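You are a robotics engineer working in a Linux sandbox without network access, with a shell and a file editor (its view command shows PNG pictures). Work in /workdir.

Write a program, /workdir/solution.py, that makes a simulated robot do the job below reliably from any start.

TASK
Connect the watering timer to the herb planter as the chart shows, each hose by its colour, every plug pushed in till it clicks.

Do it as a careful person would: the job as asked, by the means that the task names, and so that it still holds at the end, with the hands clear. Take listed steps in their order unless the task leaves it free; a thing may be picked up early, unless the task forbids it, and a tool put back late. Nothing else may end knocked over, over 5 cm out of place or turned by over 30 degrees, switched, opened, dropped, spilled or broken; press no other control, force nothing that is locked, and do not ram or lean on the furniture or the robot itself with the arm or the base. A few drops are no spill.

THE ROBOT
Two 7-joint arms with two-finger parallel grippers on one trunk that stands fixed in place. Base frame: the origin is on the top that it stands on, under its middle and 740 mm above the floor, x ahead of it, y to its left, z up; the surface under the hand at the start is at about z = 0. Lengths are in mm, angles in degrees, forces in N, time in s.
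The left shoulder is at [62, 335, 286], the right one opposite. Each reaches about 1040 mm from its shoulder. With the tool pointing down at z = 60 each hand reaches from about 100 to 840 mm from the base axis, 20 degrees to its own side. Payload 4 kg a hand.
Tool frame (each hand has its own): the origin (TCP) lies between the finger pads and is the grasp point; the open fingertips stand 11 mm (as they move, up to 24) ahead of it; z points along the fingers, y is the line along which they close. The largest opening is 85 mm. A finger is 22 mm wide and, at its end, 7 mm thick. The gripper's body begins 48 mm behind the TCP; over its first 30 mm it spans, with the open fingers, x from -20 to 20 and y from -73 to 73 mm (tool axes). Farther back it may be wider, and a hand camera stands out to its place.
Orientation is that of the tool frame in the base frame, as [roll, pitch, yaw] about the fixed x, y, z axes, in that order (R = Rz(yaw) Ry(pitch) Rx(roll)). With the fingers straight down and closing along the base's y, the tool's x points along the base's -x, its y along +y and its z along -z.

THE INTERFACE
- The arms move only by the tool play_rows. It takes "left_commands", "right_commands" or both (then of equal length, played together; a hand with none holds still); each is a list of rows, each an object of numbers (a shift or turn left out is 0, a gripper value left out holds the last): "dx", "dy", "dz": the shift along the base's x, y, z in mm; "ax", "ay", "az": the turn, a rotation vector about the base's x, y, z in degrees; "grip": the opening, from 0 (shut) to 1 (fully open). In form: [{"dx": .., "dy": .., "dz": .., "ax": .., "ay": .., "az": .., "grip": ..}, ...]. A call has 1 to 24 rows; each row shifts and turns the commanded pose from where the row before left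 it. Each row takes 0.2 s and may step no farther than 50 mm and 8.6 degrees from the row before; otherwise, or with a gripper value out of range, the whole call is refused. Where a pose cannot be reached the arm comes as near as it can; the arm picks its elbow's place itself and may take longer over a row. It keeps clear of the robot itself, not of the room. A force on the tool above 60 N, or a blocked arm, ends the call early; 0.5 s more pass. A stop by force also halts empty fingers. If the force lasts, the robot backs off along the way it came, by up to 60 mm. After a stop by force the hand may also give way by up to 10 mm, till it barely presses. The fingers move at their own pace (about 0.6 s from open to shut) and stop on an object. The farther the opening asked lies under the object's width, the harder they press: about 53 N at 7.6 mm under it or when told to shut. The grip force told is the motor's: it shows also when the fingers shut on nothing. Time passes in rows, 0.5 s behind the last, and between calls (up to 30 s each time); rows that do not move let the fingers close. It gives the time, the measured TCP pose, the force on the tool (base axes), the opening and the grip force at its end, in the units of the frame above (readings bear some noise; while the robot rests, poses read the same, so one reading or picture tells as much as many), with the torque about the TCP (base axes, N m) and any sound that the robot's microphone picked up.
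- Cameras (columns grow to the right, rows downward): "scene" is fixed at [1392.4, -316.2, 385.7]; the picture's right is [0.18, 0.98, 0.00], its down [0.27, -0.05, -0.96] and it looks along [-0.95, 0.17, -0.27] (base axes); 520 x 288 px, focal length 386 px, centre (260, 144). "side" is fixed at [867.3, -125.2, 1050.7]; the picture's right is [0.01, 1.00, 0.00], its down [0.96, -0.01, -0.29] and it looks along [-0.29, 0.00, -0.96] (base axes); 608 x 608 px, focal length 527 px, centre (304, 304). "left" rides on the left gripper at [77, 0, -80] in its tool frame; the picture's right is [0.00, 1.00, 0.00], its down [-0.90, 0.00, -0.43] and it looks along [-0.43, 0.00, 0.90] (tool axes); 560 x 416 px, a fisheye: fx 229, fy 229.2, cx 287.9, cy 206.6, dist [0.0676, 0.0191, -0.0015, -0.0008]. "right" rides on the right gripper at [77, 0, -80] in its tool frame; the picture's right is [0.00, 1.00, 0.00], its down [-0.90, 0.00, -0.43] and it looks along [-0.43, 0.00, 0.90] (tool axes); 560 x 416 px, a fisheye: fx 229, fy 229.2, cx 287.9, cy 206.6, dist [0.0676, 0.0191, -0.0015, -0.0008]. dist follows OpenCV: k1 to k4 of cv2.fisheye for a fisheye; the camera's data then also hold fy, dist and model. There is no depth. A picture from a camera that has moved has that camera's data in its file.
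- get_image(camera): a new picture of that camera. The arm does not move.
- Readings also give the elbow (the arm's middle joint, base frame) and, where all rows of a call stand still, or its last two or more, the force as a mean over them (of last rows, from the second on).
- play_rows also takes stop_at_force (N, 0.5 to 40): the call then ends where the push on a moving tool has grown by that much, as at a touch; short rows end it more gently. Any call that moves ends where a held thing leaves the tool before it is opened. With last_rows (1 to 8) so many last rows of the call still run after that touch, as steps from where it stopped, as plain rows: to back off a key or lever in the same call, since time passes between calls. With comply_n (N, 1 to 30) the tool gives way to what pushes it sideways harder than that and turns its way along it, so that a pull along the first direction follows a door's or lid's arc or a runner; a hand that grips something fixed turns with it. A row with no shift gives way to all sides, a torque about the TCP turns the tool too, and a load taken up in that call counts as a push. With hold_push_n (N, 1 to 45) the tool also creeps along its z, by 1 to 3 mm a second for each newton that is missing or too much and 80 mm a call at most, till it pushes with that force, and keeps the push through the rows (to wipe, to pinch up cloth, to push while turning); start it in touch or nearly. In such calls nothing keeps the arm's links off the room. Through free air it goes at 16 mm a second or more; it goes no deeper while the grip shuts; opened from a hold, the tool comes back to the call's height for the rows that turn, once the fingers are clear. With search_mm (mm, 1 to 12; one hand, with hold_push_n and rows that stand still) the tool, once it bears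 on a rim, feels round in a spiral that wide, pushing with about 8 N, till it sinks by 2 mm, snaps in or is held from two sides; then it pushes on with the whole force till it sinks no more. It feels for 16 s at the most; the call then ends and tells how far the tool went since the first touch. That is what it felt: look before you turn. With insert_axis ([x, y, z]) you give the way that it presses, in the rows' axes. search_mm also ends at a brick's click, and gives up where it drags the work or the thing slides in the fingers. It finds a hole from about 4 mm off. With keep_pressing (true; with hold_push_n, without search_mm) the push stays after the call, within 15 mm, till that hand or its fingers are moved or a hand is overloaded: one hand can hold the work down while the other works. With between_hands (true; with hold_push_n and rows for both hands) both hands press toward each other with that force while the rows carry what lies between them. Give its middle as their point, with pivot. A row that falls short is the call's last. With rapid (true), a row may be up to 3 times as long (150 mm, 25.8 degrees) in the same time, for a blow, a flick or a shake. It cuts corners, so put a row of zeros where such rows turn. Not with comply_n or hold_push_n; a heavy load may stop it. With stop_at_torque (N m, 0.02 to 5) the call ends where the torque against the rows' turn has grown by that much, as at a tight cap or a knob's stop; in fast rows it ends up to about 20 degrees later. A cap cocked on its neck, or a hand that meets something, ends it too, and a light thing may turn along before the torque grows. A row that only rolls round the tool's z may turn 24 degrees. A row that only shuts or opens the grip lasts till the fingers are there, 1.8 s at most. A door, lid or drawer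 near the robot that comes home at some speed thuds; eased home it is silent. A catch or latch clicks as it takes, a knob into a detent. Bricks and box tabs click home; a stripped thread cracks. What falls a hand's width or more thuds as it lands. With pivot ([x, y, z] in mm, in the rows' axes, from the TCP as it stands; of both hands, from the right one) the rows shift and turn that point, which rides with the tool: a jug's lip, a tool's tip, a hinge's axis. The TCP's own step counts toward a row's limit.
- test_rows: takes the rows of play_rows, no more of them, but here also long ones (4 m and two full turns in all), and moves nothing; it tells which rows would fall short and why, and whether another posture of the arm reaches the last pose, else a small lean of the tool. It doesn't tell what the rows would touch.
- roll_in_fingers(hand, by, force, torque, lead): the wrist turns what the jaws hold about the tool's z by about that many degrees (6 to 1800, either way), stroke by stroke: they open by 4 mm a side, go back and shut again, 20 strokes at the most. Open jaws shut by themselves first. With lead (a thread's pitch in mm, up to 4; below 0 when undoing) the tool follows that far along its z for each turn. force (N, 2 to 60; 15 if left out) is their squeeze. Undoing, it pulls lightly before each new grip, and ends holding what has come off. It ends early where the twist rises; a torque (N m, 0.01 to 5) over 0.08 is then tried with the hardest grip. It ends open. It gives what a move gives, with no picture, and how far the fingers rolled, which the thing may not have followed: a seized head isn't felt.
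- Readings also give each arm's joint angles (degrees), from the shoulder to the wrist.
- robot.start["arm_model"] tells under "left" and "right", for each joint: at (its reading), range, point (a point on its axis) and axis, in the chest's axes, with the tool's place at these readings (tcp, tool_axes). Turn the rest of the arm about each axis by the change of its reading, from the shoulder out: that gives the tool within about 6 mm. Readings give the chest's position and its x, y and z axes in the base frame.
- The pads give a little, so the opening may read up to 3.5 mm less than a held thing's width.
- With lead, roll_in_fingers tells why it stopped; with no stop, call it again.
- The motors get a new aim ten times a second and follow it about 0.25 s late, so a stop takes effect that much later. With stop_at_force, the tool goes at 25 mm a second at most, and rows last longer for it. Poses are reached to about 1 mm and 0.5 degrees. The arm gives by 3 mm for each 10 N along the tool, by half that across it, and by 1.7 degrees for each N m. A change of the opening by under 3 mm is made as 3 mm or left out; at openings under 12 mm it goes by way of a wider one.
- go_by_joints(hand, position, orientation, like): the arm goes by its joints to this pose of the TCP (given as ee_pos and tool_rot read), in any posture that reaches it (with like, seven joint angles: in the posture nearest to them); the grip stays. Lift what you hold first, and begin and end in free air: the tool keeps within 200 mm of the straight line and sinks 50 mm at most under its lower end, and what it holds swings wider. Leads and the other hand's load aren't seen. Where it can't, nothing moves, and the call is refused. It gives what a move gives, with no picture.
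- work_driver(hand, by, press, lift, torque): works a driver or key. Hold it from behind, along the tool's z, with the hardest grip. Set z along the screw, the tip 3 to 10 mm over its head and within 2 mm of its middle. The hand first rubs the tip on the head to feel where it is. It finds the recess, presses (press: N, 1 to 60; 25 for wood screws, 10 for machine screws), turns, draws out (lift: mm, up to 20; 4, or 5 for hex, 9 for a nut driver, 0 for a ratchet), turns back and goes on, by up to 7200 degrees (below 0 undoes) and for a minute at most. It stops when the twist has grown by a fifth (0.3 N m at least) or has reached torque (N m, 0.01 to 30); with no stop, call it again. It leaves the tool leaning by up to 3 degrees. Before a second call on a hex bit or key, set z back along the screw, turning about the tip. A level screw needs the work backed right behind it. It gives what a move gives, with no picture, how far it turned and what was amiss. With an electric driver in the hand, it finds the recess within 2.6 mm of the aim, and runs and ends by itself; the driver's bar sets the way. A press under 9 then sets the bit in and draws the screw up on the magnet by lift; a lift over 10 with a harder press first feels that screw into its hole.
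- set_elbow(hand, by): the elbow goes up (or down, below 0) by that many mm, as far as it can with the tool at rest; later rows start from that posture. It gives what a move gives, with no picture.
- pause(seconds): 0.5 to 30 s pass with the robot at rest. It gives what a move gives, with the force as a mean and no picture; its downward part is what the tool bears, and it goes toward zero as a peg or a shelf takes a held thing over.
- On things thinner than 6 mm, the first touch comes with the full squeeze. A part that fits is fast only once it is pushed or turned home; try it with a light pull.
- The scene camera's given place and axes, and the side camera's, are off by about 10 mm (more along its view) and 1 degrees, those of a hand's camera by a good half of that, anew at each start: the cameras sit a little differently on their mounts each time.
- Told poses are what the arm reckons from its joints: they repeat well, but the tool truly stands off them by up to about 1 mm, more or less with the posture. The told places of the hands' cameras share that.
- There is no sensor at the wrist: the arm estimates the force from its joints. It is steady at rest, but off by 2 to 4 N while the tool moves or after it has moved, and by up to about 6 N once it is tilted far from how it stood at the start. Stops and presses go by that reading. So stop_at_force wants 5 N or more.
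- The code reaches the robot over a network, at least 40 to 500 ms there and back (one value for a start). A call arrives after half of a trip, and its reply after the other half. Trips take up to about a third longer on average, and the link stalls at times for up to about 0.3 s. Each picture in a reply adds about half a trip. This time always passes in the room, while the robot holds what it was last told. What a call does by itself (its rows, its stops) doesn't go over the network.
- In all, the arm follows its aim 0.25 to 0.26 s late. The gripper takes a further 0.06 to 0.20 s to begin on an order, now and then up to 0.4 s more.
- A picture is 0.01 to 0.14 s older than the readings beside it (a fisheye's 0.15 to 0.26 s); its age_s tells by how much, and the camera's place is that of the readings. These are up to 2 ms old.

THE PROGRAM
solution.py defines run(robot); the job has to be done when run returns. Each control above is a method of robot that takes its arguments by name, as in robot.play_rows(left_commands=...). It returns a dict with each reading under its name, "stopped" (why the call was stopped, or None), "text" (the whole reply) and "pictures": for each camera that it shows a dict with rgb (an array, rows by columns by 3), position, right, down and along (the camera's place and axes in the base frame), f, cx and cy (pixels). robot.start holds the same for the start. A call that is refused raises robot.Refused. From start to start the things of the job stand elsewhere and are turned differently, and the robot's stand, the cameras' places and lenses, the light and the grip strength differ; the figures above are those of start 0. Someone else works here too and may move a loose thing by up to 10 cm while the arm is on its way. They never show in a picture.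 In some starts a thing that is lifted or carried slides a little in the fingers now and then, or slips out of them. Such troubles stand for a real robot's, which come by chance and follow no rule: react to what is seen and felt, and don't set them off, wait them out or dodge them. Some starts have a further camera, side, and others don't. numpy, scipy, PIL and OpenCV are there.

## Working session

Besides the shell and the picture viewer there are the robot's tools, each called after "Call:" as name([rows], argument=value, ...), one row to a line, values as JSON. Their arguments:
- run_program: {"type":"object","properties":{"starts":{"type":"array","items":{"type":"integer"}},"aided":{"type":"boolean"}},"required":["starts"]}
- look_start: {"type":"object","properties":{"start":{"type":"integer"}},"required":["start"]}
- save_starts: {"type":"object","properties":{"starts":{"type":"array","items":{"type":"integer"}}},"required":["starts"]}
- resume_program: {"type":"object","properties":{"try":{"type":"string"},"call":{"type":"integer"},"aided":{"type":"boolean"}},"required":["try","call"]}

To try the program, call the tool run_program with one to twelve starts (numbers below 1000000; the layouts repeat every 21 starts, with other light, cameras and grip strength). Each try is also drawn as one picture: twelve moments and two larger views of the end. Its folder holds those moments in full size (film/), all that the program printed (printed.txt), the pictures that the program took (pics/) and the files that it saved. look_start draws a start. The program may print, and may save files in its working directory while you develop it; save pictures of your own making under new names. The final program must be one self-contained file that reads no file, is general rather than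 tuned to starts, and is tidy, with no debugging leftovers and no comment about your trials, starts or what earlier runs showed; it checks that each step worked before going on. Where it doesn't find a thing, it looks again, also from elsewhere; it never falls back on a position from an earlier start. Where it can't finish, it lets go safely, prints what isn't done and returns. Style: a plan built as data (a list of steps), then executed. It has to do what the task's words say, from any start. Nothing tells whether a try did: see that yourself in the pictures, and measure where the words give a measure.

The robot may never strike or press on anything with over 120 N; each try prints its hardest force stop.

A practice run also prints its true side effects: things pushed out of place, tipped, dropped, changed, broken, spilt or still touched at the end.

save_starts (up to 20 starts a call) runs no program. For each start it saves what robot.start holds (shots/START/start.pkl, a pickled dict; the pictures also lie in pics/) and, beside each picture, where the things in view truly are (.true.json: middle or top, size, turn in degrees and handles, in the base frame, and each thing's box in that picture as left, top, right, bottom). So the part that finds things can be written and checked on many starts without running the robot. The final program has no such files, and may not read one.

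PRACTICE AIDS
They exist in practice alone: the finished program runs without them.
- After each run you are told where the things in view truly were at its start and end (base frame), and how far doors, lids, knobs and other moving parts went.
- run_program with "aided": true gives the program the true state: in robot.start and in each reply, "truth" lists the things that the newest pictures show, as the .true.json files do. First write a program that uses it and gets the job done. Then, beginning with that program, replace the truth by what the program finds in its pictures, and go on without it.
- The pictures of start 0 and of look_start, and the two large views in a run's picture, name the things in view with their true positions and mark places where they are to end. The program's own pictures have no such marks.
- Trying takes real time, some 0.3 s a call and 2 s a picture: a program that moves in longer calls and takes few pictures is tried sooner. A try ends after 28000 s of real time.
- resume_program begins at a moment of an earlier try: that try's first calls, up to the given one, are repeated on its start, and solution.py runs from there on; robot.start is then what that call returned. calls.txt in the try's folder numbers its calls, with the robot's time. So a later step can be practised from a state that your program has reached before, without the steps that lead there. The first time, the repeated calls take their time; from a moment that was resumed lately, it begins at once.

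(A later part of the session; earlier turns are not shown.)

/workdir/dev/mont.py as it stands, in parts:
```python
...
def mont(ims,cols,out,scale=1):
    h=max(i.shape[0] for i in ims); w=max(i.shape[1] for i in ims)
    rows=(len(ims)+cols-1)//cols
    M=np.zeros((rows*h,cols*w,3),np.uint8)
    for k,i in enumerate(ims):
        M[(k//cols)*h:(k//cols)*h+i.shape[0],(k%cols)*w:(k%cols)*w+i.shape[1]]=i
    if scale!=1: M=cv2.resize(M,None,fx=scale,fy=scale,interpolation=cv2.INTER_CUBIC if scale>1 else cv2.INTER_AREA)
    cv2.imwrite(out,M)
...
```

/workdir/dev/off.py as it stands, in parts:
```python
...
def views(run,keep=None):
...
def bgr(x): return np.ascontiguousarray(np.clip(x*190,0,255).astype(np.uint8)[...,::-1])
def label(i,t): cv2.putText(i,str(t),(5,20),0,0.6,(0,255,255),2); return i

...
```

```bash
cd /workdir/dev; cat parts/p5_hands.py parts/p6_job.py x_job.py debug.py mk.sh off.py calls.py
```

```text
# ---------------------------------------------------------------- taking a plug

FINGERTIP = 23.5
# The bulk of the nearly shut gripper, the wrist and the camera, as corner points in the tool's axes.
HAND_BULK = np.array(
    [(sx * x, sy * y, z) for x, y, z in ((11, 22, 23), (11, 22, -12), (14, 46, -28), (18, 57, -50), (20, 66, -66),
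                                         (20, 66, -82), (40, 18, -95), (44, 20, -150), (20, 46, -150))
     for sx in (-1, 1) for sy in (-1, 1)]
    + [(x, y, z) for x in (60, 98) for y in (-24, 24) for z in (-72, -130)], float)


@dataclass
class Grasp:
    position: np.ndarray
    frame: np.ndarray
    gap: float
    away: np.ndarray
    square: bool
    cost: float
    crowded: float = 0.0


def clearance(position, frame, boxes):
    bulk = position + HAND_BULK @ frame.T
    return min(box.distance(bulk).min() for box in boxes)


def occupied(views, points):
    """How surely each point lies in a hose or plug: it has to look tinted from every side."""
    return np.min([view.sample(points[None], view.coloured)[0] for view in views], axis=0)


def grasps(plug):
    """Ways to set the fingers round the plug's body; a square one holds it fit for its socket."""
    for tilt, roll, gap, along, lowest in product((15, 22, 30, 8, 0), (0, 8, -8, 16, -16, 24, -24, 32, -32),
                                                  (28, 23), (-3, 2, -8, 7, -13), (1.2, 6.3)):
        frame, away = tool_frame(plug.yaw, tilt, roll), turn(heading(plug.yaw) * roll) @ UP
        tip = plug.centre + along * plug.axis + 5.0 * frame[:, 2]
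        corner = tip[2] - 11.0 * abs(frame[2, 0]) - (gap / 2 + 7.0) * abs(frame[2, 1])
        lift = max(lowest - corner, 0.0) / away[2] if plug.centre[2] > 0 else 0.0
        if lift > 8.5:
            continue
        slant = tilt - plug.pitch
        square = abs(roll) < 10 and 0 <= slant <= 31 and abs(along + 3) < 6 and lift < 7.5
        cost = abs(slant - 15) / 15 + abs(roll) / 8 + abs(along + 3) / 5 + (28 - gap) / 10 + lift / 4 + 4 * (not square)
        yield Grasp(tip + lift * away - FINGERTIP * frame[:, 2], frame, gap, away, square, cost)


def choose_grasp(arm, plug, views, boxes):
    """The best grasp that the arm reaches, clear of the boxes and, if it can be, of the hoses."""
    best = None
    for grasp in sorted(grasps(plug), key=lambda grasp: grasp.cost):
        if best is not None and grasp.cost >= best.cost:
            break
        if not all(arm.reaches(grasp.position + up * grasp.away, grasp.frame) for up in (0, 50)):
            continue
        if clearance(grasp.position, grasp.frame, boxes) < 4:
            continue
        side = np.arange(10.0, grasp.gap / 2 + 8.5, 2.0)
        fingers = np.array(list(product(np.linspace(-11, 11, 7), np.r_[side, -side], [FINGERTIP])))
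        room = (grasp.position + fingers @ grasp.frame.T + np.multiply.outer((1.5, 6, 13, 22, 32), grasp.away)[:, None])
        room = room.reshape(-1, 3)
        grasp.crowded = float((occupied(views, room[plug.distance(room) > 10.5]) > 0.5).sum())
        grasp.cost += min(grasp.crowded, 8) + grasp.crowded / 4
        if best is None or grasp.cost < best.cost:
            best = grasp
    if best is None:
        raise Trouble("there is no room for the hand at the plug")
    return best


@dataclass
class Hold:
    """Where the plug sits between the pads: its middle in the tool's axes, and the tool's tilt to it."""
    colour: str
    x: float
    z: float
    slant: float

    @property
    def axis(self):
        return np.array([-np.cos(np.radians(self.slant)), 0.0, np.sin(np.radians(self.slant))])

    @property
    def centre(self):
        return np.array([self.x, 0.0, self.z])

    @property
    def tip(self):
        return self.centre + PIN_TIP * self.axis

    def plug(self, position, frame):
        axis = frame @ self.axis
        return Plug(self.colour, position + frame @ self.centre, yaw_of(axis), np.degrees(np.arcsin(axis[2])))


def hold_of(arm, plug):
    centre, axis = (plug.centre - arm.position) @ arm.frame, plug.axis @ arm.frame
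    return Hold(plug.colour, centre[0], centre[2], np.degrees(np.arctan2(axis[2], -axis[0])))


def fit_hold(view, guess):
    """How the plug sits in the fingers in this view."""
    def plug_at(values):
        return Hold(guess.colour, *values[:3]).plug(view.tcp + values[3] * view.tool[:, 1], view.tool)

    start = np.array([guess.x, guess.z, guess.slant, 0.0])
    values = start
    for margin, blur in ((12.0, 2.5), (3.0, 0.8)):
        shape = Silhouette(view, plug_at(values), margin)
        values = least_squares(lambda trial: np.r_[shape.misses(plug_at(trial), 0.0, blur), (trial - start) / [6, 6, 12, 2]],
                               values, x_scale=[1, 1, 2, 1], max_nfev=25, ftol=1e-4).x
    return Hold(guess.colour, *values[:3]), shape.misfit(plug_at(values))


# ---------------------------------------------------------------- the steps

@dataclass
class Step:
    """One end of a hose into one socket."""
    colour: str
    box: Box
    socket: int
    arm: Arm
    done: bool = False
    tries: int = 0
    trouble: str = ""

    @property
    def mouth(self):
        return self.box.socket(self.socket)

    def __str__(self):
        return f"the {self.colour} hose into the {('left', 'middle', 'right')[self.socket]} socket of the {self.box.name}"


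SEATED = 16.5
SAFE_HEIGHT = 150.0


def crossing(view_points):
    """The point nearest to the rays from each view through its point."""
    across = [np.eye(3) - np.outer(*[unit(point - view.place)] * 2) for view, point in view_points]
    return np.linalg.solve(sum(across), sum(part @ view.place for part, (view, _) in zip(across, view_points)))


class Job:
    def __init__(self, robot):
        self.arms = [Arm(robot, "left"), Arm(robot, "right")]
        self.timer, self.planter = Box("timer", 60.0, (198, 100, 100)), Box("planter", 110.0, (362, 130, 190))
        self.boxes = [self.timer, self.planter]
        self.plan = []

    def side(self, box):
        """+1 or -1: the way along the face that leads away from the other box."""
        other = self.planter if box is self.timer else self.timer
        return -np.sign(box.local(other.middle)[0])

    def rise(self, arm):
        if arm.position[2] < SAFE_HEIGHT - 5:
            arm.move(arm.nearest(np.r_[arm.position[:2], SAFE_HEIGHT], arm.frame))

    def park(self, arm):
        self.rise(arm)
        arm.move(arm.rest, tool_frame(-135, 10))

    def is_loose(self, step, view, plug):
        """Whether a plug seen in this view is free, and is the end meant for the step's box."""
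        ray = unit(plug.centre - view.place)
        for other in self.plan:
            seat = other.mouth + SEATED * other.box.outward - view.place
            if other.done and other.colour == step.colour and np.linalg.norm(np.cross(seat, ray)) < 22:
                return False
        across, out, _ = step.box.local(plug.centre)
        half = np.linalg.norm(self.timer.middle - self.planter.middle) / 2
        alone = any(other.done and other.colour == step.colour for other in self.plan)
        return -70 < out < 420 and (alone or across * self.side(step.box) > -half)

    def find_plug(self, step):
        """Look along the table for the step's plug, and measure it from two sides."""
        arm, box, side = step.arm, step.box, self.side(step.box)
        frame = tool_frame(yaw_of(box.across * side), 10)
        self.rise(arm)
        for along, out in ((90, 120), (-70, 130), (60, 250), (220, 90), (-120, 260), (-230, 130)):
            view = arm.look_from(box.point(side * along, out, 230), frame, gap=28)
            spotted = [plug for plug in spot_plugs(view, step.colour, self.boxes) if self.is_loose(step, view, plug)]
            for rough in spotted[:2]:
                across, out, _ = box.local(rough.centre)
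                views = [arm.look_from(box.point(across - 10 * side, place, SAFE_HEIGHT), frame)
                         for place in (max(out, 20) + 70, max(out - 60, 35))]
                sights = [(view, rough.centre)]
                for near in views:
                    again = [plug.centre for plug in spot_plugs(near, step.colour, self.boxes)
                             if np.linalg.norm(plug.centre - rough.centre) < 45]
                    sights += [(near, centre) for centre in again[:1]]
                if len(sights) == 3:
                    rough.centre = crossing(sights)
                plug = fit_plug(views, rough)
                note("fit", plug)
                if plug.misfit < 0.25:
                    return plug, views
        raise Trouble("its plug was not found")

    def take(self, step, plug, views):
        """Grip the plug by its body and return how it sits."""
        arm = step.arm
        grasp = choose_grasp(arm, settled(plug), views, self.boxes)
        arm.move(arm.nearest(grasp.position + grasp.away * (SAFE_HEIGHT - grasp.position[2]), grasp.frame), grasp.frame)
        views = views + [arm.look_from(grasp.position + 45 * grasp.away, grasp.frame, gap=grasp.gap)]
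        plug = fit_plug(views, plug)
        note("refit", plug)
        if plug.misfit > 0.25:
            raise Trouble("its plug is no longer where it was seen")
        plug = settled(plug)
        grasp = choose_grasp(arm, plug, views, self.boxes)
        note("grasp", grasp)
        arm.move(grasp.position + 24 * grasp.away, grasp.frame, gap=grasp.gap)
        arm.move(grasp.position, grasp.frame, step=6, stop_at_force=10)
        if np.linalg.norm(arm.position - grasp.position) > 3.5:
            raise Trouble("a finger came down on something beside the plug")
        arm.set_gap(0)
        note("gap", arm.gap, arm.position - grasp.position, arm.force)
        self.check_grip(arm)
        return hold_of(arm, plug), grasp

    def check_grip(self, arm):
        if not 14.0 < arm.gap < 18.5:
            raise Trouble("the plug is not between the fingers")

    def carry(self, arm, position, frame, step=25.0):
        arm.move(position, frame, step)
        self.check_grip(arm)

    def lift(self, step, grasp):
        """Lift the plug and bring it away from the face, where the hand is free to turn."""
        arm, box = step.arm, step.box
        back = -10 * heading(yaw_of(-arm.frame[:, 0]))
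        self.carry(arm, arm.nearest(arm.position + back + grasp.away * max(80 - arm.position[2], 15), arm.frame), arm.frame, 15)
        across, out, height = box.local(arm.position)
        if out < 80:
            self.carry(arm, box.point(across, 85, height), arm.frame)

    def lay_down(self, step, hold):
        raise Trouble("lay down")

    def connect(self, step):
        arm, box = step.arm, step.box
        plug, views = self.find_plug(step)
        hold, grasp = self.take(step, plug, views)
        TAG[0] = "shut"
        first, misfit = fit_hold(arm.look(), hold)
        note("hold", hold, first, misfit)
        self.lift(step, grasp)
        frame = tool_frame(yaw_of(-box.outward), hold.slant)
        front = step.mouth - frame @ hold.tip
        self.carry(arm, arm.nearest(front + 55 * box.outward + 20 * UP, frame), frame)
        self.carry(arm, front + 12 * box.outward, frame, 12)
        TAG[0] = "front"
        second, misfit = fit_hold(arm.look(), first)
        note("hold", second, misfit)
        TAG[0] = ""
        push_home(arm, step.mouth, box.outward, hold)
        self.let_go(arm, box)

    def let_go(self, arm, box):
        arm.set_gap(28)
        arm.move(arm.position + 30 * UP + 5 * box.outward, step=12)
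        arm.move(arm.nearest(np.r_[arm.position[:2], SAFE_HEIGHT] + 25 * box.outward, arm.frame))


def settled(plug):
    """The plug, put exactly flat on the table if it was measured to lie about so."""
    if abs(plug.centre[2] - PLUG_RADIUS) < 4.5 and abs(plug.pitch) < 9:
        return Plug(plug.colour, np.r_[plug.centre[:2], PLUG_RADIUS], plug.yaw, 0.0, plug.misfit)
    return plug


def push_home(arm, mouth, outward, hold):
    """Push the held plug into the socket, keeping it straight, till it clicks."""
    frame, across = tool_frame(yaw_of(-outward), hold.slant), np.cross(UP, outward)

    def nudge(shift, rotation):
        shift = shift - np.cross(np.radians(rotation), arm.frame @ hold.tip)
        arm.play(arm.rows(shift / 2, rotation / 2) * 2)

    def tip_miss():
        miss = mouth - arm.position - arm.frame @ hold.tip
        return miss @ outward, miss - (miss @ outward) * outward

    for _ in range(4):
        depth, aside = tip_miss()
        if abs(depth + 3) < 1.5 and np.linalg.norm(aside) < 0.4:
            break
        nudge(aside + (depth + 3) * outward, turn_between(arm.frame, frame))
    rest, arm.clicked = arm.force, False
    for _ in range(24):
        depth, aside = tip_miss()
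        load = arm.force - rest
        push, skew = load @ outward, turn_between(arm.frame, frame)
        note("push", "d %.1f u %.1f z %.1f | pitch %.1f yaw %.1f roll %.1f | Fn %.1f Fu %.1f Fz %.1f" % (
            depth, aside @ across, aside[2], skew @ across, skew[2], skew @ outward, push, load @ across, load[2]))
        if arm.clicked or push > 42 or arm.stopped:
            break
        if depth < 3:
            nudge(0.7 * aside - 3 * outward, skew)
        else:
            nudge(0.12 * (load - push * outward) - 2.5 * outward, skew + 0.27 * across)
    for _ in range(6):
        load = arm.force - rest
        if np.linalg.norm(load) < 5:
            break
        push = load @ outward
        nudge(0.5 * push * outward + 0.12 * (load - push * outward), turn_between(arm.frame, frame) - 0.06 * push * across)
        note("unload", tip_miss(), arm.force - rest)
    if not arm.clicked:
        raise Trouble("the plug did not click")


def note(*a):
    def f(x):
        if isinstance(x,Plug): return f'{x.colour} {x.centre} y{x.yaw:.1f} p{x.pitch:.1f} m{x.misfit:.2f}'
        if isinstance(x,Hold): return f'(x{x.x:.1f} z{x.z:.1f} s{x.slant:.1f} tip{x.tip[[0,2]]})'
        if isinstance(x,Grasp): return f'tilt {np.degrees(np.arcsin(-x.frame[2,0])):.0f} roll {np.degrees(np.arccos(x.away[2])):.0f} gap {x.gap} z {x.position[2]:.1f} sq {x.square} cost {x.cost:.1f} crowd {x.crowded}'
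        if isinstance(x,(float,np.floating)): return '%.2f'%x
        return str(x)
    print(f'[{CALLS[-1][0] if CALLS else 0}]',*map(f,a))
def run(robot):
    j=Job(robot); L,R=j.arms
    for a in (L,R): a.take_posture(tool_frame(-135,10))
    for a,b in ((L,j.planter),(R,j.timer)):
        TAG[0]='box'; survey_box(a,b); note(b.middle,yaw_of(b.outward),a.mount)
        if a is L: j.park(a)
    TAG[0]='chart'
    for ac,tilt in ((0,22),(-100,22)): R.look_from(j.timer.point(ac,-70,345),tool_frame(yaw_of(-j.timer.outward),tilt))
    j.plan=[Step(c,j.timer,i,R) for c,i in (('yellow',2),('blue',1),('red',0))]+[Step(c,j.planter,i,L) for c,i in (('yellow',0),('red',1),('blue',2))]
    for s in j.plan:
        note('STEP',s); TAG[0]=''
        if s.arm is L and R.position[2]<300: j.park(R)
        try: j.connect(s); s.done=True
        except Trouble as e:
            note('TROUBLE',e); j.let_go(s.arm,s.box)
    j.park(L); TAG[0]='end'; L.look(); R.look()
    print('RESULT',[s.done for s in j.plan])

# ---- development hooks (not part of the final program)
import pickle, traceback
np.set_printoptions(suppress=True, linewidth=220, precision=1)
LOG=[]; CALLS=[]; TAG=['']
class Spy:
    def __init__(s, robot): s.r=robot; s.start=robot.start; s.Refused=robot.Refused; s.truth=robot.start.get('truth'); s.n=0
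    def __getattr__(s,k):
        f=getattr(s.r,k)
        def g(**a):
            s.n+=1
            r=f(**a)
            if r.get('truth') is not None and k=='get_image': s.truth=r['truth']
            if 'left_ee_pos' in r: CALLS.append((s.n,k,a,{x:y for x,y in r.items() if x not in('pictures','truth','text')}))
            if r.get('stopped'): print('   [%d] STOPPED'%s.n,r['stopped'])
            if r.get('heard'): print('   [%d] heard'%s.n,r['heard'])
            return r
        return g
_look=Arm.look
def _spy_look(self):
    v=_look(self); v.no=self.robot.n
    LOG.append(dict(no=v.no,hand=self.name,tcp=v.tcp,tool=v.tool,gap=v.gap,mount=self.mount.copy(),tag=TAG[0],truth=self.robot.truth,
                    fn=traceback.extract_stack()[-2].name))
    return v
Arm.look=_spy_look
_run=run
def run(robot):
    import sys
    out=sys.stdout; sys.stdout=open('notes.txt','w')
    try: _run(Spy(robot))
    finally:
        sys.stdout.close(); sys.stdout=out
        for l in open('notes.txt'):
            if 'TROUBLE' in l or 'RESULT' in l or 'STOPPED' in l: print(l.strip()[:150])
        pickle.dump(LOG,open('log.pkl','wb')); pickle.dump(CALLS,open('calls.pkl','wb'))
        for h in('left','right'): print(h,'lowest elbow',min((c[3][h+'_elbow'][2],c[0]) for c in CALLS) if CALLS else None,end='; ')
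#!/bin/sh
cd /workdir/dev; cat parts/p*.py $1 debug.py > ../solution.py; python -m py_compile ../solution.py
import glob,json,pickle,sys,os
from mont import mont
for _f in sorted(glob.glob('/workdir/dev/parts/p*.py')): exec(compile(open(_f).read(),_f,'exec'))
np.set_printoptions(suppress=True,linewidth=220,precision=1)
class FakeArm:
    def __init__(s,name): s.name=name; s.mount=np.zeros(6)
def views(run,keep=None):
    d=f'/workdir/runs/{run}'; L=pickle.load(open(d+'/log.pkl','rb')); arms={h:FakeArm(h) for h in('left','right')}; out=[]
    F=[f[:-4] for f in sorted(glob.glob(d+'/pics/*.png'),key=lambda f:int(os.path.basename(f).split('_')[0])) if f.endswith(('left.png','right.png')) and not os.path.basename(f).startswith('000')]
    if len(F)!=len(L): print('picture count',len(F),len(L))
    for e,f in zip(L,F[len(F)-len(L):] if len(F)>len(L) else F):
        if keep and not keep(e): continue
        assert f.endswith(e['hand'])
        p=json.load(open(f+'.json')); p['rgb']=cv2.imread(f+'.png')[...,::-1]
        a=arms[e['hand']]; a.position,a.frame,a.gap=e['tcp'],e['tool'],e['gap']; a.mount=e['mount']
        v=View(p,a); v.meta=e; v.no=e['no']; out.append(v)
    return out
def bgr(x): return np.ascontiguousarray(np.clip(x*190,0,255).astype(np.uint8)[...,::-1])
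def label(i,t): cv2.putText(i,str(t),(5,20),0,0.6,(0,255,255),2); return i

def startviews(s):
    st=pickle.load(open(f'/workdir/shots/{s}/start.pkl','rb')); out=[]
    class R: start=st
    for h in('left','right'): out.append(View(st['pictures'][h],Arm(R,h)))
    return out
def grey3(x): return np.repeat(x[...,None],3,-1)
import pickle,sys,numpy as np
np.set_printoptions(suppress=True,linewidth=220,precision=0)
C=pickle.load(open(f'/workdir/runs/{sys.argv[1]}/calls.pkl','rb')); a,b=(int(x) for x in sys.argv[2:4])
for n,k,arg,r in C:
    if a<=n<=b:
        h=arg.get('hand') or ('left' if 'left_commands' in arg else 'right')
        print(n,h[0],'%.0fs'%r['time_s'],np.array(r[h+'_ee_pos']),np.array(r[h+'_tool_rot']),'q',np.array(r[h+'_joint angles']),'el',np.array(r[h+'_elbow']),'F',np.array(r[h+'_wrist_force']),'gap %.1f'%r[h+'_finger_gap'],(r['stopped'] or '')[:40],r.get('heard') or '')
```

```bash
cd /workdir; ls runs | tail -30; cat runs/013_start1/notes.txt | cut -c1-200
```

```text
003_start0
004_start0
004_start21
005_start0
006_start0
007_start0
008_start0
009_start0
009_start21
010_start1
010_start12
010_start17
010_start18
010_start2
010_start3
010_start4
010_start7
010_start8
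010_start9
011_start10
011_start13
011_start24
011_start26
011_start30
011_start7
012_start7
013_start1
013_start21
[21] [ 246.7 -134.4   46. ] 44.75 [-3.6 -5.4 -7.4 -0.6  0.5  0.2]
[40] [ 487.8 -374.7   44.6] 44.79 [ 2.   1.8 -6.3 -0.6  0.3  0.1]
[44] STEP the yellow hose into the right socket of the timer
[50] fit yellow [ 636.5 -510.     5.9] y-53.1 p-0.8 m0.03
[53] refit yellow [ 636.4 -509.7    6.6] y-53.4 p-1.6 m0.04
[53] grasp tilt 22 roll 0 gap 28 z 27.1 sq True cost 1.0 crowd 0.0
[57] gap 16.00 [ 0.  -0.   0.6] [ 0.2 -0.9 -0.5]
[57] hold (x-1.8 z22.0 s21.9 tip[-29.7  33.2]) (x-3.7 z26.2 s23.4 tip[-31.2  38.1]) 0.28
[62] hold (x-3.9 z25.0 s15.6 tip[-32.8  33. ]) 0.08
[67] push d -3.4 u 1.0 z -0.2 | pitch 0.3 yaw -0.0 roll -0.2 | Fn 0.0 Fu 0.0 Fz 0.0
[68] push d -0.1 u -0.3 z -0.2 | pitch -0.2 yaw -0.1 roll 0.2 | Fn 2.2 Fu -1.1 Fz 0.2
[69] push d 2.6 u 0.2 z 0.2 | pitch 0.2 yaw -0.1 roll -0.2 | Fn 2.0 Fu -1.7 Fz 1.5
[70] push d 4.1 u 0.2 z 0.8 | pitch 0.2 yaw 0.2 roll -0.1 | Fn 6.2 Fu -0.5 Fz -2.1
[71] push d 4.8 u 0.0 z 1.0 | pitch 0.0 yaw -0.0 roll 0.1 | Fn 8.7 Fu -1.6 Fz -0.8
[72] push d 6.0 u 0.1 z 0.8 | pitch -0.0 yaw -0.3 roll -0.2 | Fn 12.4 Fu -0.5 Fz -1.4
[73] push d 7.9 u 0.2 z 0.7 | pitch -0.4 yaw -0.0 roll 0.3 | Fn 10.8 Fu -1.2 Fz -1.8
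[74] push d 8.0 u 0.2 z 0.8 | pitch 0.0 yaw 0.2 roll 0.0 | Fn 13.6 Fu -0.6 Fz -2.2
[75] push d 8.3 u 0.3 z 0.7 | pitch 0.1 yaw -0.2 roll 0.3 | Fn 15.4 Fu -2.3 Fz -1.1
[76] push d 8.8 u 0.2 z 0.6 | pitch 0.2 yaw -0.1 roll -0.1 | Fn 18.4 Fu -2.5 Fz -0.6
[77] push d 9.2 u 0.2 z 0.5 | pitch -0.2 yaw 0.0 roll -0.3 | Fn 22.6 Fu -2.0 Fz 0.6
[78] push d 9.3 u 0.3 z 0.5 | pitch 0.1 yaw -0.1 roll -0.2 | Fn 25.0 Fu -0.2 Fz 0.8
[79] push d 9.8 u 0.2 z 0.3 | pitch 0.2 yaw -0.1 roll 0.3 | Fn 26.3 Fu 2.4 Fz -0.2
[80] push d 10.3 u 0.3 z 0.2 | pitch -0.0 yaw 0.2 roll 0.1 | Fn 28.6 Fu 1.7 Fz 0.7
[81] push d 10.8 u 0.3 z 0.4 | pitch 0.0 yaw -0.1 roll -0.0 | Fn 31.2 Fu 2.9 Fz -0.1
   [82] heard snap
[82] push d 15.5 u 0.4 z -0.4 | pitch -0.5 yaw -0.1 roll 0.1 | Fn 30.1 Fu 0.4 Fz -0.1
[83] unload (np.float64(15.497890499183585), array([-0.2,  0.2, -0.4])) [6.4 5.3 3.9]
[84] unload (np.float64(15.500827553779901), array([-0.1,  0.1, -0.4])) [3.1 2.9 3.5]
[85] unload (np.float64(15.469193536790009), array([-0.2,  0.2, -0.3])) [2.4 0.5 4.1]
[88] STEP the blue hose into the middle socket of the timer
[93] fit blue [ 685.9 -320.9    8. ] y-43.1 p2.0 m0.02
[96] refit blue [ 685.7 -321.1    8. ] y-43.4 p0.5 m0.02
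[96] grasp tilt 15 roll 0 gap 28 z 26.7 sq True cost 0.2 crowd 0.0
[100] gap 16.00 [0.6 0.1 0.3] [ 0.8 -0.6  1.5]
[100] hold (x-2.2 z20.3 s15.0 tip[-31.2  28. ]) (x-2.6 z20.8 s14.5 tip[-31.7  28.3]) 0.12
[104] hold (x-3.2 z21.1 s13.2 tip[-32.4  28. ]) 0.14
[107] push d -3.4 u 0.1 z 0.3 | pitch 0.1 yaw -0.1 roll -0.1 | Fn 0.0 Fu 0.0 Fz 0.0
[108] push d -0.0 u -0.2 z -0.6 | pitch 0.1 yaw -0.1 roll -0.1 | Fn -0.1 Fu -0.2 Fz -0.3
[109] push d 2.8 u 0.6 z -0.3 | pitch -0.3 yaw -0.1 roll 0.3 | Fn 1.8 Fu -1.2 Fz 1.8
[110] push d 3.7 u 0.1 z -0.4 | pitch 0.2 yaw -0.3 roll 0.1 | Fn 4.7 Fu -2.7 Fz 3.0
[111] push d 4.6 u 0.2 z -0.5 | pitch 0.1 yaw 0.1 roll 0.0 | Fn 7.3 Fu -1.3 Fz 1.1
[112] push d 5.2 u 0.2 z -0.4 | pitch 0.2 yaw 0.1 roll 0.0 | Fn 9.3 Fu -1.4 Fz 0.9
[113] push d 7.7 u 0.3 z -0.3 | pitch -0.5 yaw -0.3 roll 0.1 | Fn 10.4 Fu -0.6 Fz -0.3
[114] push d 8.5 u -0.0 z -0.4 | pitch -0.0 yaw 0.3 roll -0.1 | Fn 11.5 Fu 0.1 Fz -0.5
[115] push d 8.8 u 0.1 z -0.5 | pitch -0.2 yaw -0.2 roll 0.1 | Fn 14.6 Fu -0.4 Fz -2.8
[116] push d 9.0 u 0.3 z -0.3 | pitch -0.0 yaw -0.3 roll 0.1 | Fn 17.0 Fu 0.1 Fz -3.1
[117] push d 9.5 u 0.3 z -0.3 | pitch 0.2 yaw 0.0 roll 0.3 | Fn 20.4 Fu -0.6 Fz -1.4
[118] push d 11.2 u 0.3 z -0.5 | pitch -0.2 yaw 0.1 roll -0.3 | Fn 20.5 Fu -1.5 Fz -1.5
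   [119] heard snap
[119] push d 14.1 u 0.1 z -0.5 | pitch -0.2 yaw 0.1 roll -0.4 | Fn 20.2 Fu -2.2 Fz -1.5
[120] unload (np.float64(14.555423903035518), array([-0. ,  0. , -0.5])) [4.6 4.1 2.4]
[121] unload (np.float64(14.484180599973135), array([-0. ,  0. , -0.5])) [1.8 2.2 1.9]
[124] STEP the red hose into the left socket of the timer
[129] fit red [ 733.7 -418.5    7.4] y-44.6 p1.5 m0.01
[132] refit red [ 733.6 -418.8    7.7] y-44.6 p1.0 m0.03
[132] grasp tilt 15 roll 0 gap 28 z 26.7 sq True cost 0.2 crowd 0.0
[136] gap 16.00 [ 0.2  0.3 -0.1] [-0.3 -1.6  2.1]
[136] hold (x-2.7 z20.0 s15.1 tip[-31.7  27.8]) (x-10.6 z29.7 s9.2 tip[-40.2  34.5]) 0.10
[140] hold (x-6.4 z24.6 s11.4 tip[-35.8  30.6]) 0.08
[142] push d -3.0 u -0.1 z 0.1 | pitch -0.1 yaw -0.2 roll -0.2 | Fn 0.0 Fu 0.0 Fz 0.0
[143] push d 0.2 u -0.3 z -0.9 | pitch 0.1 yaw 0.3 roll 0.1 | Fn 0.4 Fu -1.3 Fz 1.0
[144] push d 2.7 u 0.1 z -0.1 | pitch -0.0 yaw -0.3 roll 0.0 | Fn 2.3 Fu 0.1 Fz 2.3
[145] push d 4.2 u 0.2 z -0.2 | pitch 0.1 yaw 0.2 roll 0.1 | Fn 5.3 Fu 0.5 Fz 4.1
[146] push d 4.7 u 0.2 z -0.2 | pitch 0.2 yaw 0.0 roll -0.2 | Fn 7.9 Fu -0.4 Fz 3.4
[147] push d 7.7 u 0.2 z -0.1 | pitch -0.4 yaw -0.2 roll 0.0 | Fn 5.4 Fu -0.7 Fz 3.5
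[148] push d 8.0 u 0.2 z -0.2 | pitch -0.2 yaw -0.2 roll 0.0 | Fn 8.3 Fu -0.9 Fz 1.6
[149] push d 8.8 u 0.4 z -0.2 | pitch 0.1 yaw 0.0 roll 0.3 | Fn 11.5 Fu -1.6 Fz 1.2
[150] push d 9.3 u 0.4 z -0.2 | pitch 0.2 yaw 0.1 roll 0.0 | Fn 13.9 Fu -0.1 Fz -1.1
[151] push d 9.7 u 0.4 z -0.4 | pitch -0.2 yaw 0.0 roll -0.2 | Fn 15.6 Fu -0.9 Fz -1.9
[152] push d 10.2 u 0.4 z -0.3 | pitch -0.0 yaw -0.1 roll -0.1 | Fn 18.2 Fu -0.2 Fz -1.2
   [153] heard snap
[153] push d 14.5 u 0.4 z -0.2 | pitch -0.4 yaw -0.1 roll 0.4 | Fn 15.9 Fu 1.1 Fz 1.9
[154] unload (np.float64(14.446692936757678), array([-0.2,  0.2, -0.1])) [3.1 6.4 2.9]
[155] unload (np.float64(14.484499044320945), array([-0.2,  0.2, -0.1])) [0.7 3.5 1.4]
[158] STEP the yellow hose into the left socket of the planter
[164] fit yellow [141.9  54.8   9. ] y147.8 p-0.5 m0.16
[167] refit yellow [142.   54.7   9.1] y148.0 p-1.0 m0.16
[167] grasp tilt 15 roll 8 gap 28 z 29.4 sq True cost 1.9 crowd 0.0
[171] gap 16.00 [ 0.1 -0.2 -0.5] [1.4 0.2 0.2]
[171] hold (x-2.2 z22.5 s15.2 tip[-31.1  30.3]) (x-4.7 z23.6 s14.4 tip[-33.7  31. ]) 0.09
[176] hold (x-5.7 z24.5 s12.9 tip[-34.9  31.2]) 0.06
[178] push d -3.3 u 0.2 z -0.1 | pitch 0.4 yaw -0.0 roll -0.0 | Fn 0.0 Fu 0.0 Fz 0.0
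[179] push d -0.5 u -0.0 z -0.9 | pitch -0.3 yaw -0.1 roll -0.1 | Fn -1.3 Fu -0.4 Fz -0.1
[180] push d 2.0 u -0.2 z 1.8 | pitch 0.2 yaw 0.3 roll 0.3 | Fn -0.6 Fu 0.6 Fz -1.5
[181] push d 3.4 u -0.1 z 1.8 | pitch 0.4 yaw 0.2 roll -0.1 | Fn 1.7 Fu -0.8 Fz -4.3
[182] push d 4.3 u -0.1 z 1.7 | pitch 0.2 yaw -0.4 roll -0.3 | Fn 3.0 Fu 1.2 Fz -3.5
[183] push d 6.8 u -0.3 z 1.8 | pitch -0.6 yaw 0.1 roll -0.0 | Fn 3.5 Fu 0.9 Fz -2.2
[184] push d 8.0 u -0.2 z 1.8 | pitch -0.1 yaw -0.0 roll 0.0 | Fn 5.4 Fu 0.6 Fz -1.7
[185] push d 8.4 u -0.2 z 1.8 | pitch 0.1 yaw -0.1 roll -0.2 | Fn 8.5 Fu 2.0 Fz -1.3
[186] push d 8.7 u -0.2 z 2.0 | pitch -0.3 yaw -0.2 roll 0.3 | Fn 10.4 Fu 2.2 Fz -1.4
[187] push d 9.1 u -0.3 z 1.9 | pitch -0.1 yaw 0.0 roll 0.1 | Fn 12.9 Fu 2.7 Fz -0.3
[188] push d 9.5 u -0.2 z 1.9 | pitch 0.1 yaw 0.1 roll 0.0 | Fn 14.4 Fu 3.3 Fz -0.3
[189] push d 10.2 u -0.0 z 1.8 | pitch -0.1 yaw 0.1 roll -0.2 | Fn 17.2 Fu 4.1 Fz 0.6
   [190] heard snap
[190] push d 14.3 u -0.2 z 1.8 | pitch -0.3 yaw -0.2 roll 0.1 | Fn 14.4 Fu 2.6 Fz 0.8
[191] unload (np.float64(14.28092040621552), array([ 0.2, -0.2,  1.8])) [ 4.5  5.4 -2.4]
[192] unload (np.float64(14.284482833208624), array([ 0.2, -0.2,  1.8])) [ 2.2  0.5 -2.2]
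[195] STEP the red hose into the middle socket of the planter
[200] fit red [368.2  44.3   8.8] y161.4 p0.5 m0.03
[203] refit red [368.2  44.4   9. ] y160.9 p0.5 m0.05
[203] grasp tilt 8 roll 8 gap 23 z 33.4 sq True cost 11.1 crowd 5.0
   [207] STOPPED stopped in row 2 (left hand): the held thing left the tool; the commanded pose is now the measured one
[207] gap 0.00 [2.9 0.  6.4] [ 0.8 -0.1  5.8]
[207] TROUBLE the plug is not between the fingers
[210] STEP the blue hose into the right socket of the planter
[215] fit blue [322.4  72.8   8.7] y165.9 p1.4 m0.03
[218] refit blue [322.6  72.5   9.3] y165.8 p0.9 m0.06
[218] grasp tilt 15 roll 0 gap 28 z 26.7 sq True cost 0.2 crowd 0.0
[222] gap 17.20 [ 0.6 -1.2 -0.4] [ 1.3  0.  -1. ]
[222] hold (x-3.7 z19.9 s14.7 tip[-32.7  27.5]) (x-5.3 z20.3 s13.7 tip[-34.5  27.4]) 0.15
[226] hold (x-5.7 z19.8 s11.2 tip[-35.1  25.6]) 0.12
[229] push d -3.4 u 0.3 z -0.2 | pitch 0.2 yaw 0.1 roll 0.1 | Fn 0.0 Fu 0.0 Fz 0.0
[230] push d 0.1 u -0.2 z 0.2 | pitch -0.1 yaw 0.2 roll -0.3 | Fn -0.6 Fu -0.1 Fz -1.0
[231] push d 3.6 u -0.1 z 1.1 | pitch 0.0 yaw -0.2 roll 0.4 | Fn -0.3 Fu -1.8 Fz -2.1
[232] push d 4.2 u 0.1 z 1.5 | pitch -0.1 yaw -0.2 roll -0.1 | Fn 1.8 Fu -1.0 Fz -3.1
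[233] push d 5.2 u 0.2 z 1.3 | pitch -0.5 yaw 0.2 roll -0.2 | Fn 5.3 Fu -0.3 Fz -0.7
[234] push d 6.0 u 0.1 z 1.4 | pitch 0.0 yaw -0.1 roll 0.1 | Fn 8.6 Fu 0.7 Fz 0.7
[235] push d 8.9 u -0.1 z 1.5 | pitch -0.3 yaw -0.1 roll -0.1 | Fn 7.2 Fu 1.2 Fz -0.1
[236] push d 9.3 u -0.1 z 1.5 | pitch 0.0 yaw -0.2 roll -0.1 | Fn 11.5 Fu 0.8 Fz -0.7
[237] push d 9.9 u 0.0 z 1.4 | pitch -0.5 yaw 0.1 roll -0.0 | Fn 14.6 Fu 0.5 Fz 1.0
[238] push d 10.5 u 0.1 z 1.4 | pitch 0.0 yaw -0.1 roll -0.1 | Fn 19.0 Fu 4.1 Fz 3.4
[239] push d 11.0 u 0.2 z 1.5 | pitch 0.3 yaw -0.3 roll -0.1 | Fn 22.5 Fu 2.7 Fz 1.5
   [240] heard snap
[240] push d 14.6 u 0.3 z 1.3 | pitch -0.6 yaw 0.1 roll 0.1 | Fn 18.9 Fu 2.8 Fz 2.1
[241] unload (np.float64(15.189174315235189), array([ 0.2, -0.2,  1.4])) [ 1.  -1.  -5.3]
[242] unload (np.float64(15.221404421676704), array([ 0.1, -0.1,  1.3])) [ 1.4  0.5 -3.3]
RESULT [True, True, True, True, False, True]
```

```bash
cd /workdir; cat runs/013_start21/notes.txt | grep -v "push\|unload" | cut -c1-200; ls runs/013_start1 runs/013_start1/pics | head -60; cat dev/mont.py dev/t10.py dev/t11.py
```

```text
[21] [318.5 -63.2  44. ] 44.78 [-3.  -9.6  1.2 -0.4 -0.2  0.2]
[40] [ 558.1 -303.8   44.9] 44.75 [ 4.8 -1.  -2.  -0.4 -0.   0.1]
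[44] STEP the yellow hose into the right socket of the timer
[50] fit yellow [ 639.  -282.9    7.8] y-50.6 p-0.7 m0.07
[53] refit yellow [ 638.9 -283.     7.8] y-50.7 p-2.1 m0.11
[53] grasp tilt 15 roll 0 gap 28 z 26.7 sq True cost 0.2 crowd 0.0
[57] gap 16.10 [ 0.1 -0.1  0.1] [1.2 1.  0.8]
[57] hold (x-2.6 z20.1 s14.9 tip[-31.6  27.9]) (x-4.8 z23.3 s15.7 tip[-33.7  31.4]) 0.29
[62] hold (x-5.2 z22.4 s11.9 tip[-34.6  28.6]) 0.08
   [77] heard snap
[82] STEP the blue hose into the middle socket of the timer
[87] fit blue [ 749.1 -202.2    9. ] y-41.4 p1.0 m0.02
[90] refit blue [ 749.2 -202.2    8.8] y-41.7 p-0.5 m0.05
[90] grasp tilt 22 roll 0 gap 28 z 27.1 sq True cost 1.0 crowd 0.0
[94] gap 16.10 [ 0.2 -0.5  0.2] [-1.1  1.5  0.7]
[94] hold (x-1.5 z21.4 s21.9 tip[-29.4  32.6]) (x-2.5 z21.6 s22.4 tip[-30.2  33. ]) 0.12
[98] hold (x-2.7 z20.9 s20.0 tip[-30.9  31.1]) 0.15
   [121] heard snap
[127] STEP the red hose into the left socket of the timer
[132] fit red [ 778.8 -344.8    8.4] y-46.5 p0.9 m0.02
[135] refit red [ 778.8 -344.8    8.3] y-46.4 p-0.5 m0.06
[135] grasp tilt 30 roll 0 gap 28 z 27.1 sq True cost 1.8 crowd 0.0
[139] gap 16.10 [0.1 0.2 0.3] [-0.7  2.1  1.1]
[139] hold (x-1.0 z23.0 s29.9 tip[-27.   37.9]) (x-4.6 z28.1 s30.4 tip[-30.5  43.3]) 0.19
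[143] hold (x-2.5 z23.8 s27.4 tip[-29.1  37.6]) 0.12
   [162] heard snap
[168] STEP the yellow hose into the left socket of the planter
[174] fit yellow [239.7 197.3   7.3] y126.5 p0.4 m0.04
[174] TROUBLE there is no room for the hand at the plug
[178] STEP the red hose into the middle socket of the planter
[183] fit red [332.2 116.7   8.2] y140.3 p1.9 m0.02
[186] refit red [332.3 116.8   8.1] y140.2 p0.7 m0.03
[186] grasp tilt 8 roll 8 gap 23 z 33.4 sq True cost 8.8 crowd 4.0
[190] gap 0.00 [3.7 0.  6.8] [ 0.7  3.  12.4]
[190] TROUBLE the plug is not between the fingers
[193] STEP the blue hose into the right socket of the planter
[198] fit blue [327.9 178.1   6.6] y141.2 p1.0 m0.02
[201] refit blue [328.1 178.3   6.9] y140.7 p0.5 m0.05
[201] grasp tilt 15 roll 0 gap 28 z 26.7 sq True cost 0.2 crowd 0.0
[205] gap 17.20 [ 0.9  0.  -0.2] [-1.7  3.2  1.7]
[205] hold (x-3.5 z20.0 s14.7 tip[-32.5  27.7]) (x-4.9 z23.1 s14.4 tip[-33.9  30.6]) 0.28
[209] hold (x-4.2 z20.4 s11.3 tip[-33.6  26.3]) 0.19
   [222] heard snap
RESULT [True, True, True, False, False, True]
runs/013_start1:
calls.pkl
calls.txt
film
film.png
log.pkl
notes.txt
pics
printed.txt
solution.py

runs/013_start1/pics:
000_left.json
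000_left.png
000_right.json
000_right.png
000_scene.json
000_scene.png
000_side.json
000_side.png
008_left.json
008_left.png
010_left.json
010_left.png
013_left.json
013_left.png
016_left.json
016_left.png
018_left.json
018_left.png
020_left.json
020_left.png
023_left.json
023_left.png
026_left.json
026_left.png
028_left.json
028_left.png
032_right.json
032_right.png
034_right.json
034_right.png
037_right.json
037_right.png
039_right.json
039_right.png
042_right.json
042_right.png
044_right.json
044_right.png
047_right.json
047_right.png
049_right.json
049_right.png
052_right.json
052_right.png
054_right.json
054_right.png
057_right.json
057_right.png
import sys,cv2,numpy as np,pickle
def mont(ims,cols,out,scale=1):
    h=max(i.shape[0] for i in ims); w=max(i.shape[1] for i in ims)
    rows=(len(ims)+cols-1)//cols
    M=np.zeros((rows*h,cols*w,3),np.uint8)
    for k,i in enumerate(ims):
        M[(k//cols)*h:(k//cols)*h+i.shape[0],(k%cols)*w:(k%cols)*w+i.shape[1]]=i
    if scale!=1: M=cv2.resize(M,None,fx=scale,fy=scale,interpolation=cv2.INTER_CUBIC if scale>1 else cv2.INTER_AREA)
    cv2.imwrite(out,M)
if __name__=='__main__':
    cam=sys.argv[1]; a,b=int(sys.argv[2]),int(sys.argv[3])
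    ims=[]
    for s in range(a,b):
        p=pickle.load(open(f'shots/{s}/start.pkl','rb'))['pictures']
        if cam in p:
            i=p[cam]['rgb'][...,::-1].copy()
            cv2.putText(i,str(s),(5,20),0,0.7,(0,255,255),2); ims.append(i)
    mont(ims,int(sys.argv[4]),sys.argv[5])
from off import *
def crop(v,p,tint=None,k=6,r=26):
    c=v.project(p.centre+7*p.axis).round().astype(int); 
    src=v.rgb if tint is None else np.stack([v.tint(x) for x in ('red','yellow','blue')],-1)*1.3
    im=bgr(cv2.getRectSubPix(src,(2*r+1,2*r+1),(float(c[0]),float(c[1]))))
    im=cv2.resize(im,None,fx=k,fy=k,interpolation=cv2.INTER_NEAREST)
    for rings in (BODY_RINGS,PIN_RINGS):
        o=((v.project(p.rings(rings))-c+r+.5)*k).astype(np.int32)
        cv2.polylines(im,[cv2.convexHull(o)],True,(255,255,255) if tint else (0,255,0),1)
    return im
if __name__=='__main__':
  ims=[]
  for s,c in ((30,'yellow'),(30,'red'),(26,'blue'),(7,'yellow')):
    V=[v for v in views(f'011_start{s}') if v.meta['tag']=='plug '+c and v.arm.name=='right']
    p=spot_plugs(V[0],c,[])[0]; q=fit_plug(V,p); print(len(V),q)
    for v in V[:3]: ims+=[crop(v,q),crop(v,q,1)]
    if len(V)<3: ims+=[ims[-1]*0]*2
  mont(ims,6,'a.png')
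from off import *
import time
E=[]
for s in (7,30,13,24,26,10):
    A=views(f'011_start{s}')
    T={(t['name'].split()[0],tuple(t['centre'])):t for v in A for t in v.meta['truth'] if t['name'].endswith('plug')}
    for h in ('right','left'):
      o=[]
      for c in COLOURS:
        V=[v for v in A if v.meta['tag']=='plug '+c and v.arm.name==h]
        if not V: continue
        p=min(spot_plugs(V[0],c,[]),key=lambda p:np.linalg.norm(p.centre-V[0].tcp))
        t=min((t for k,t in T.items() if k[0]==c),key=lambda t:np.linalg.norm(t['centre']-p.centre))
        t0=time.time(); q=fit_plug(V,p); dt=time.time()-t0
        e=q.centre+7.5*q.axis-t['centre']; ty=t['yaw']+(90 if h=='right' else -90); e=np.array([e@heading(ty),e@heading(ty+90),e[2]])
        o.append(f"{c[0]}{len(V)} e({e[0]:.1f} {e[1]:.1f} {e[2]:.1f}) y{wrap(q.yaw-ty):.0f} p{q.pitch:.1f}/{t.get('tilt')} m{q.misfit:.2f}")
      print(s,h[0],' | '.join(o))
print(dt)
```

```bash
cd /workdir/dev; cat > t12.py <<'E'
from off import *
ims=[]
for run,nos in (('013_start1',(196,200,203)),('013_start21',(179,183,186))):
    V=views(run)
    print([ (v.no,v.meta['fn']) for v in V if v.arm.name=='left'][9:])
    for v in V:
        if nos[0]<=v.no<=nos[-1]+1:
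            ims.append(label(bgr(v.rgb),v.no))
print(len(ims))
mont(ims,4,'a.png')
E
OMP_NUM_THREADS=1 python t12.py; python calls.py 013_start1 203 210;  python calls.py 013_start21 186 192
```

```text
[(161, 'look_from'), (163, 'look_from'), (165, 'look_from'), (168, 'look_from'), (172, 'connect'), (177, 'connect'), (197, 'look_from'), (199, 'look_from'), (201, 'look_from'), (204, 'look_from'), (212, 'look_from'), (214, 'look_from'), (216, 'look_from'), (219, 'look_from'), (223, 'connect'), (227, 'connect'), (247, 'run')]
[(171, 'look_from'), (173, 'look_from'), (175, 'look_from'), (180, 'look_from'), (182, 'look_from'), (184, 'look_from'), (187, 'look_from'), (195, 'look_from'), (197, 'look_from'), (199, 'look_from'), (202, 'look_from'), (206, 'connect'), (210, 'connect'), (230, 'run')]
8
203 l 326s [378.  42.  78.] [180.  22. -19.] q [ 36.  46.  -1.  86.  -6.  69. -15.] el [308. 153. 576.] F [ 1. -1. -0.] gap 27.5  
205 l 331s [376.  34.  58.] [-172.    8.  -18.] q [ 48.  42.   4.  96.   0.  52. -27.] el [253. 123. 598.] F [ 2. -2. -0.] gap 22.9  
206 l 334s [377.  38.  33.] [-172.    8.  -18.] q [ 48.  45.   5.  98.   1.  49. -27.] el [262. 113. 584.] F [ 0. -1. -1.] gap 22.9  
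207 l 335s [380.  38.  40.] [-172.    8.  -18.] q [ 48.  44.   5.  97.   1.  49. -26.] el [259. 116. 589.] F [ 1. -0.  0.] gap 0.0 stopped in row 2 (left hand): the held t 
208 l 337s [380.  37.  42.] [-172.    8.  -18.] q [ 48.  44.   4.  97.   1.  49. -26.] el [259. 118. 590.] F [ 2. -0.  4.] gap 27.9  
209 l 339s [383.  42.  70.] [-172.    8.  -18.] q [ 48.  41.   5.  96.   1.  53. -26.] el [250. 131. 604.] F [ 2. -0. -1.] gap 27.9  
210 l 341s [401.  59. 150.] [-172.    8.  -18.] q [ 45.  34.   5.  92.   2.  65. -23.] el [230. 169. 636.] F [ 1. -1. -2.] gap 27.9  
186 l 262s [334. 114.  76.] [-180.   15.  -40.] q [ 29.  36. -13. 108.  10.  52.  -8.] el [280. 213. 625.] F [-2.  2.  2.] gap 27.5  
188 l 267s [341. 119.  57.] [172.   8. -41.] q [ 18.  36. -18. 115.   5.  39.   2.] el [296. 258. 626.] F [-1.  3.  4.] gap 22.9  
189 l 269s [339. 116.  34.] [172.   8. -41.] q [ 20.  39. -17. 115.   6.  36.   2.] el [311. 247. 613.] F [-1.  1.  2.] gap 22.9  
190 l 270s [343. 116.  40.] [172.   7. -41.] q [ 19.  38. -17. 115.   6.  36.   2.] el [308. 250. 616.] F [ 2.  4. 16.] gap 0.0  
191 l 272s [342. 116.  40.] [172.   7. -41.] q [ 19.  38. -17. 115.   6.  36.   2.] el [307. 250. 617.] F [-0.  3.  1.] gap 27.9  
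192 l 274s [342. 120.  64.] [172.   8. -41.] q [ 18.  36. -18. 114.   5.  41.   3.] el [293. 261. 629.] F [-1.  2.  1.] gap 27.9  
```

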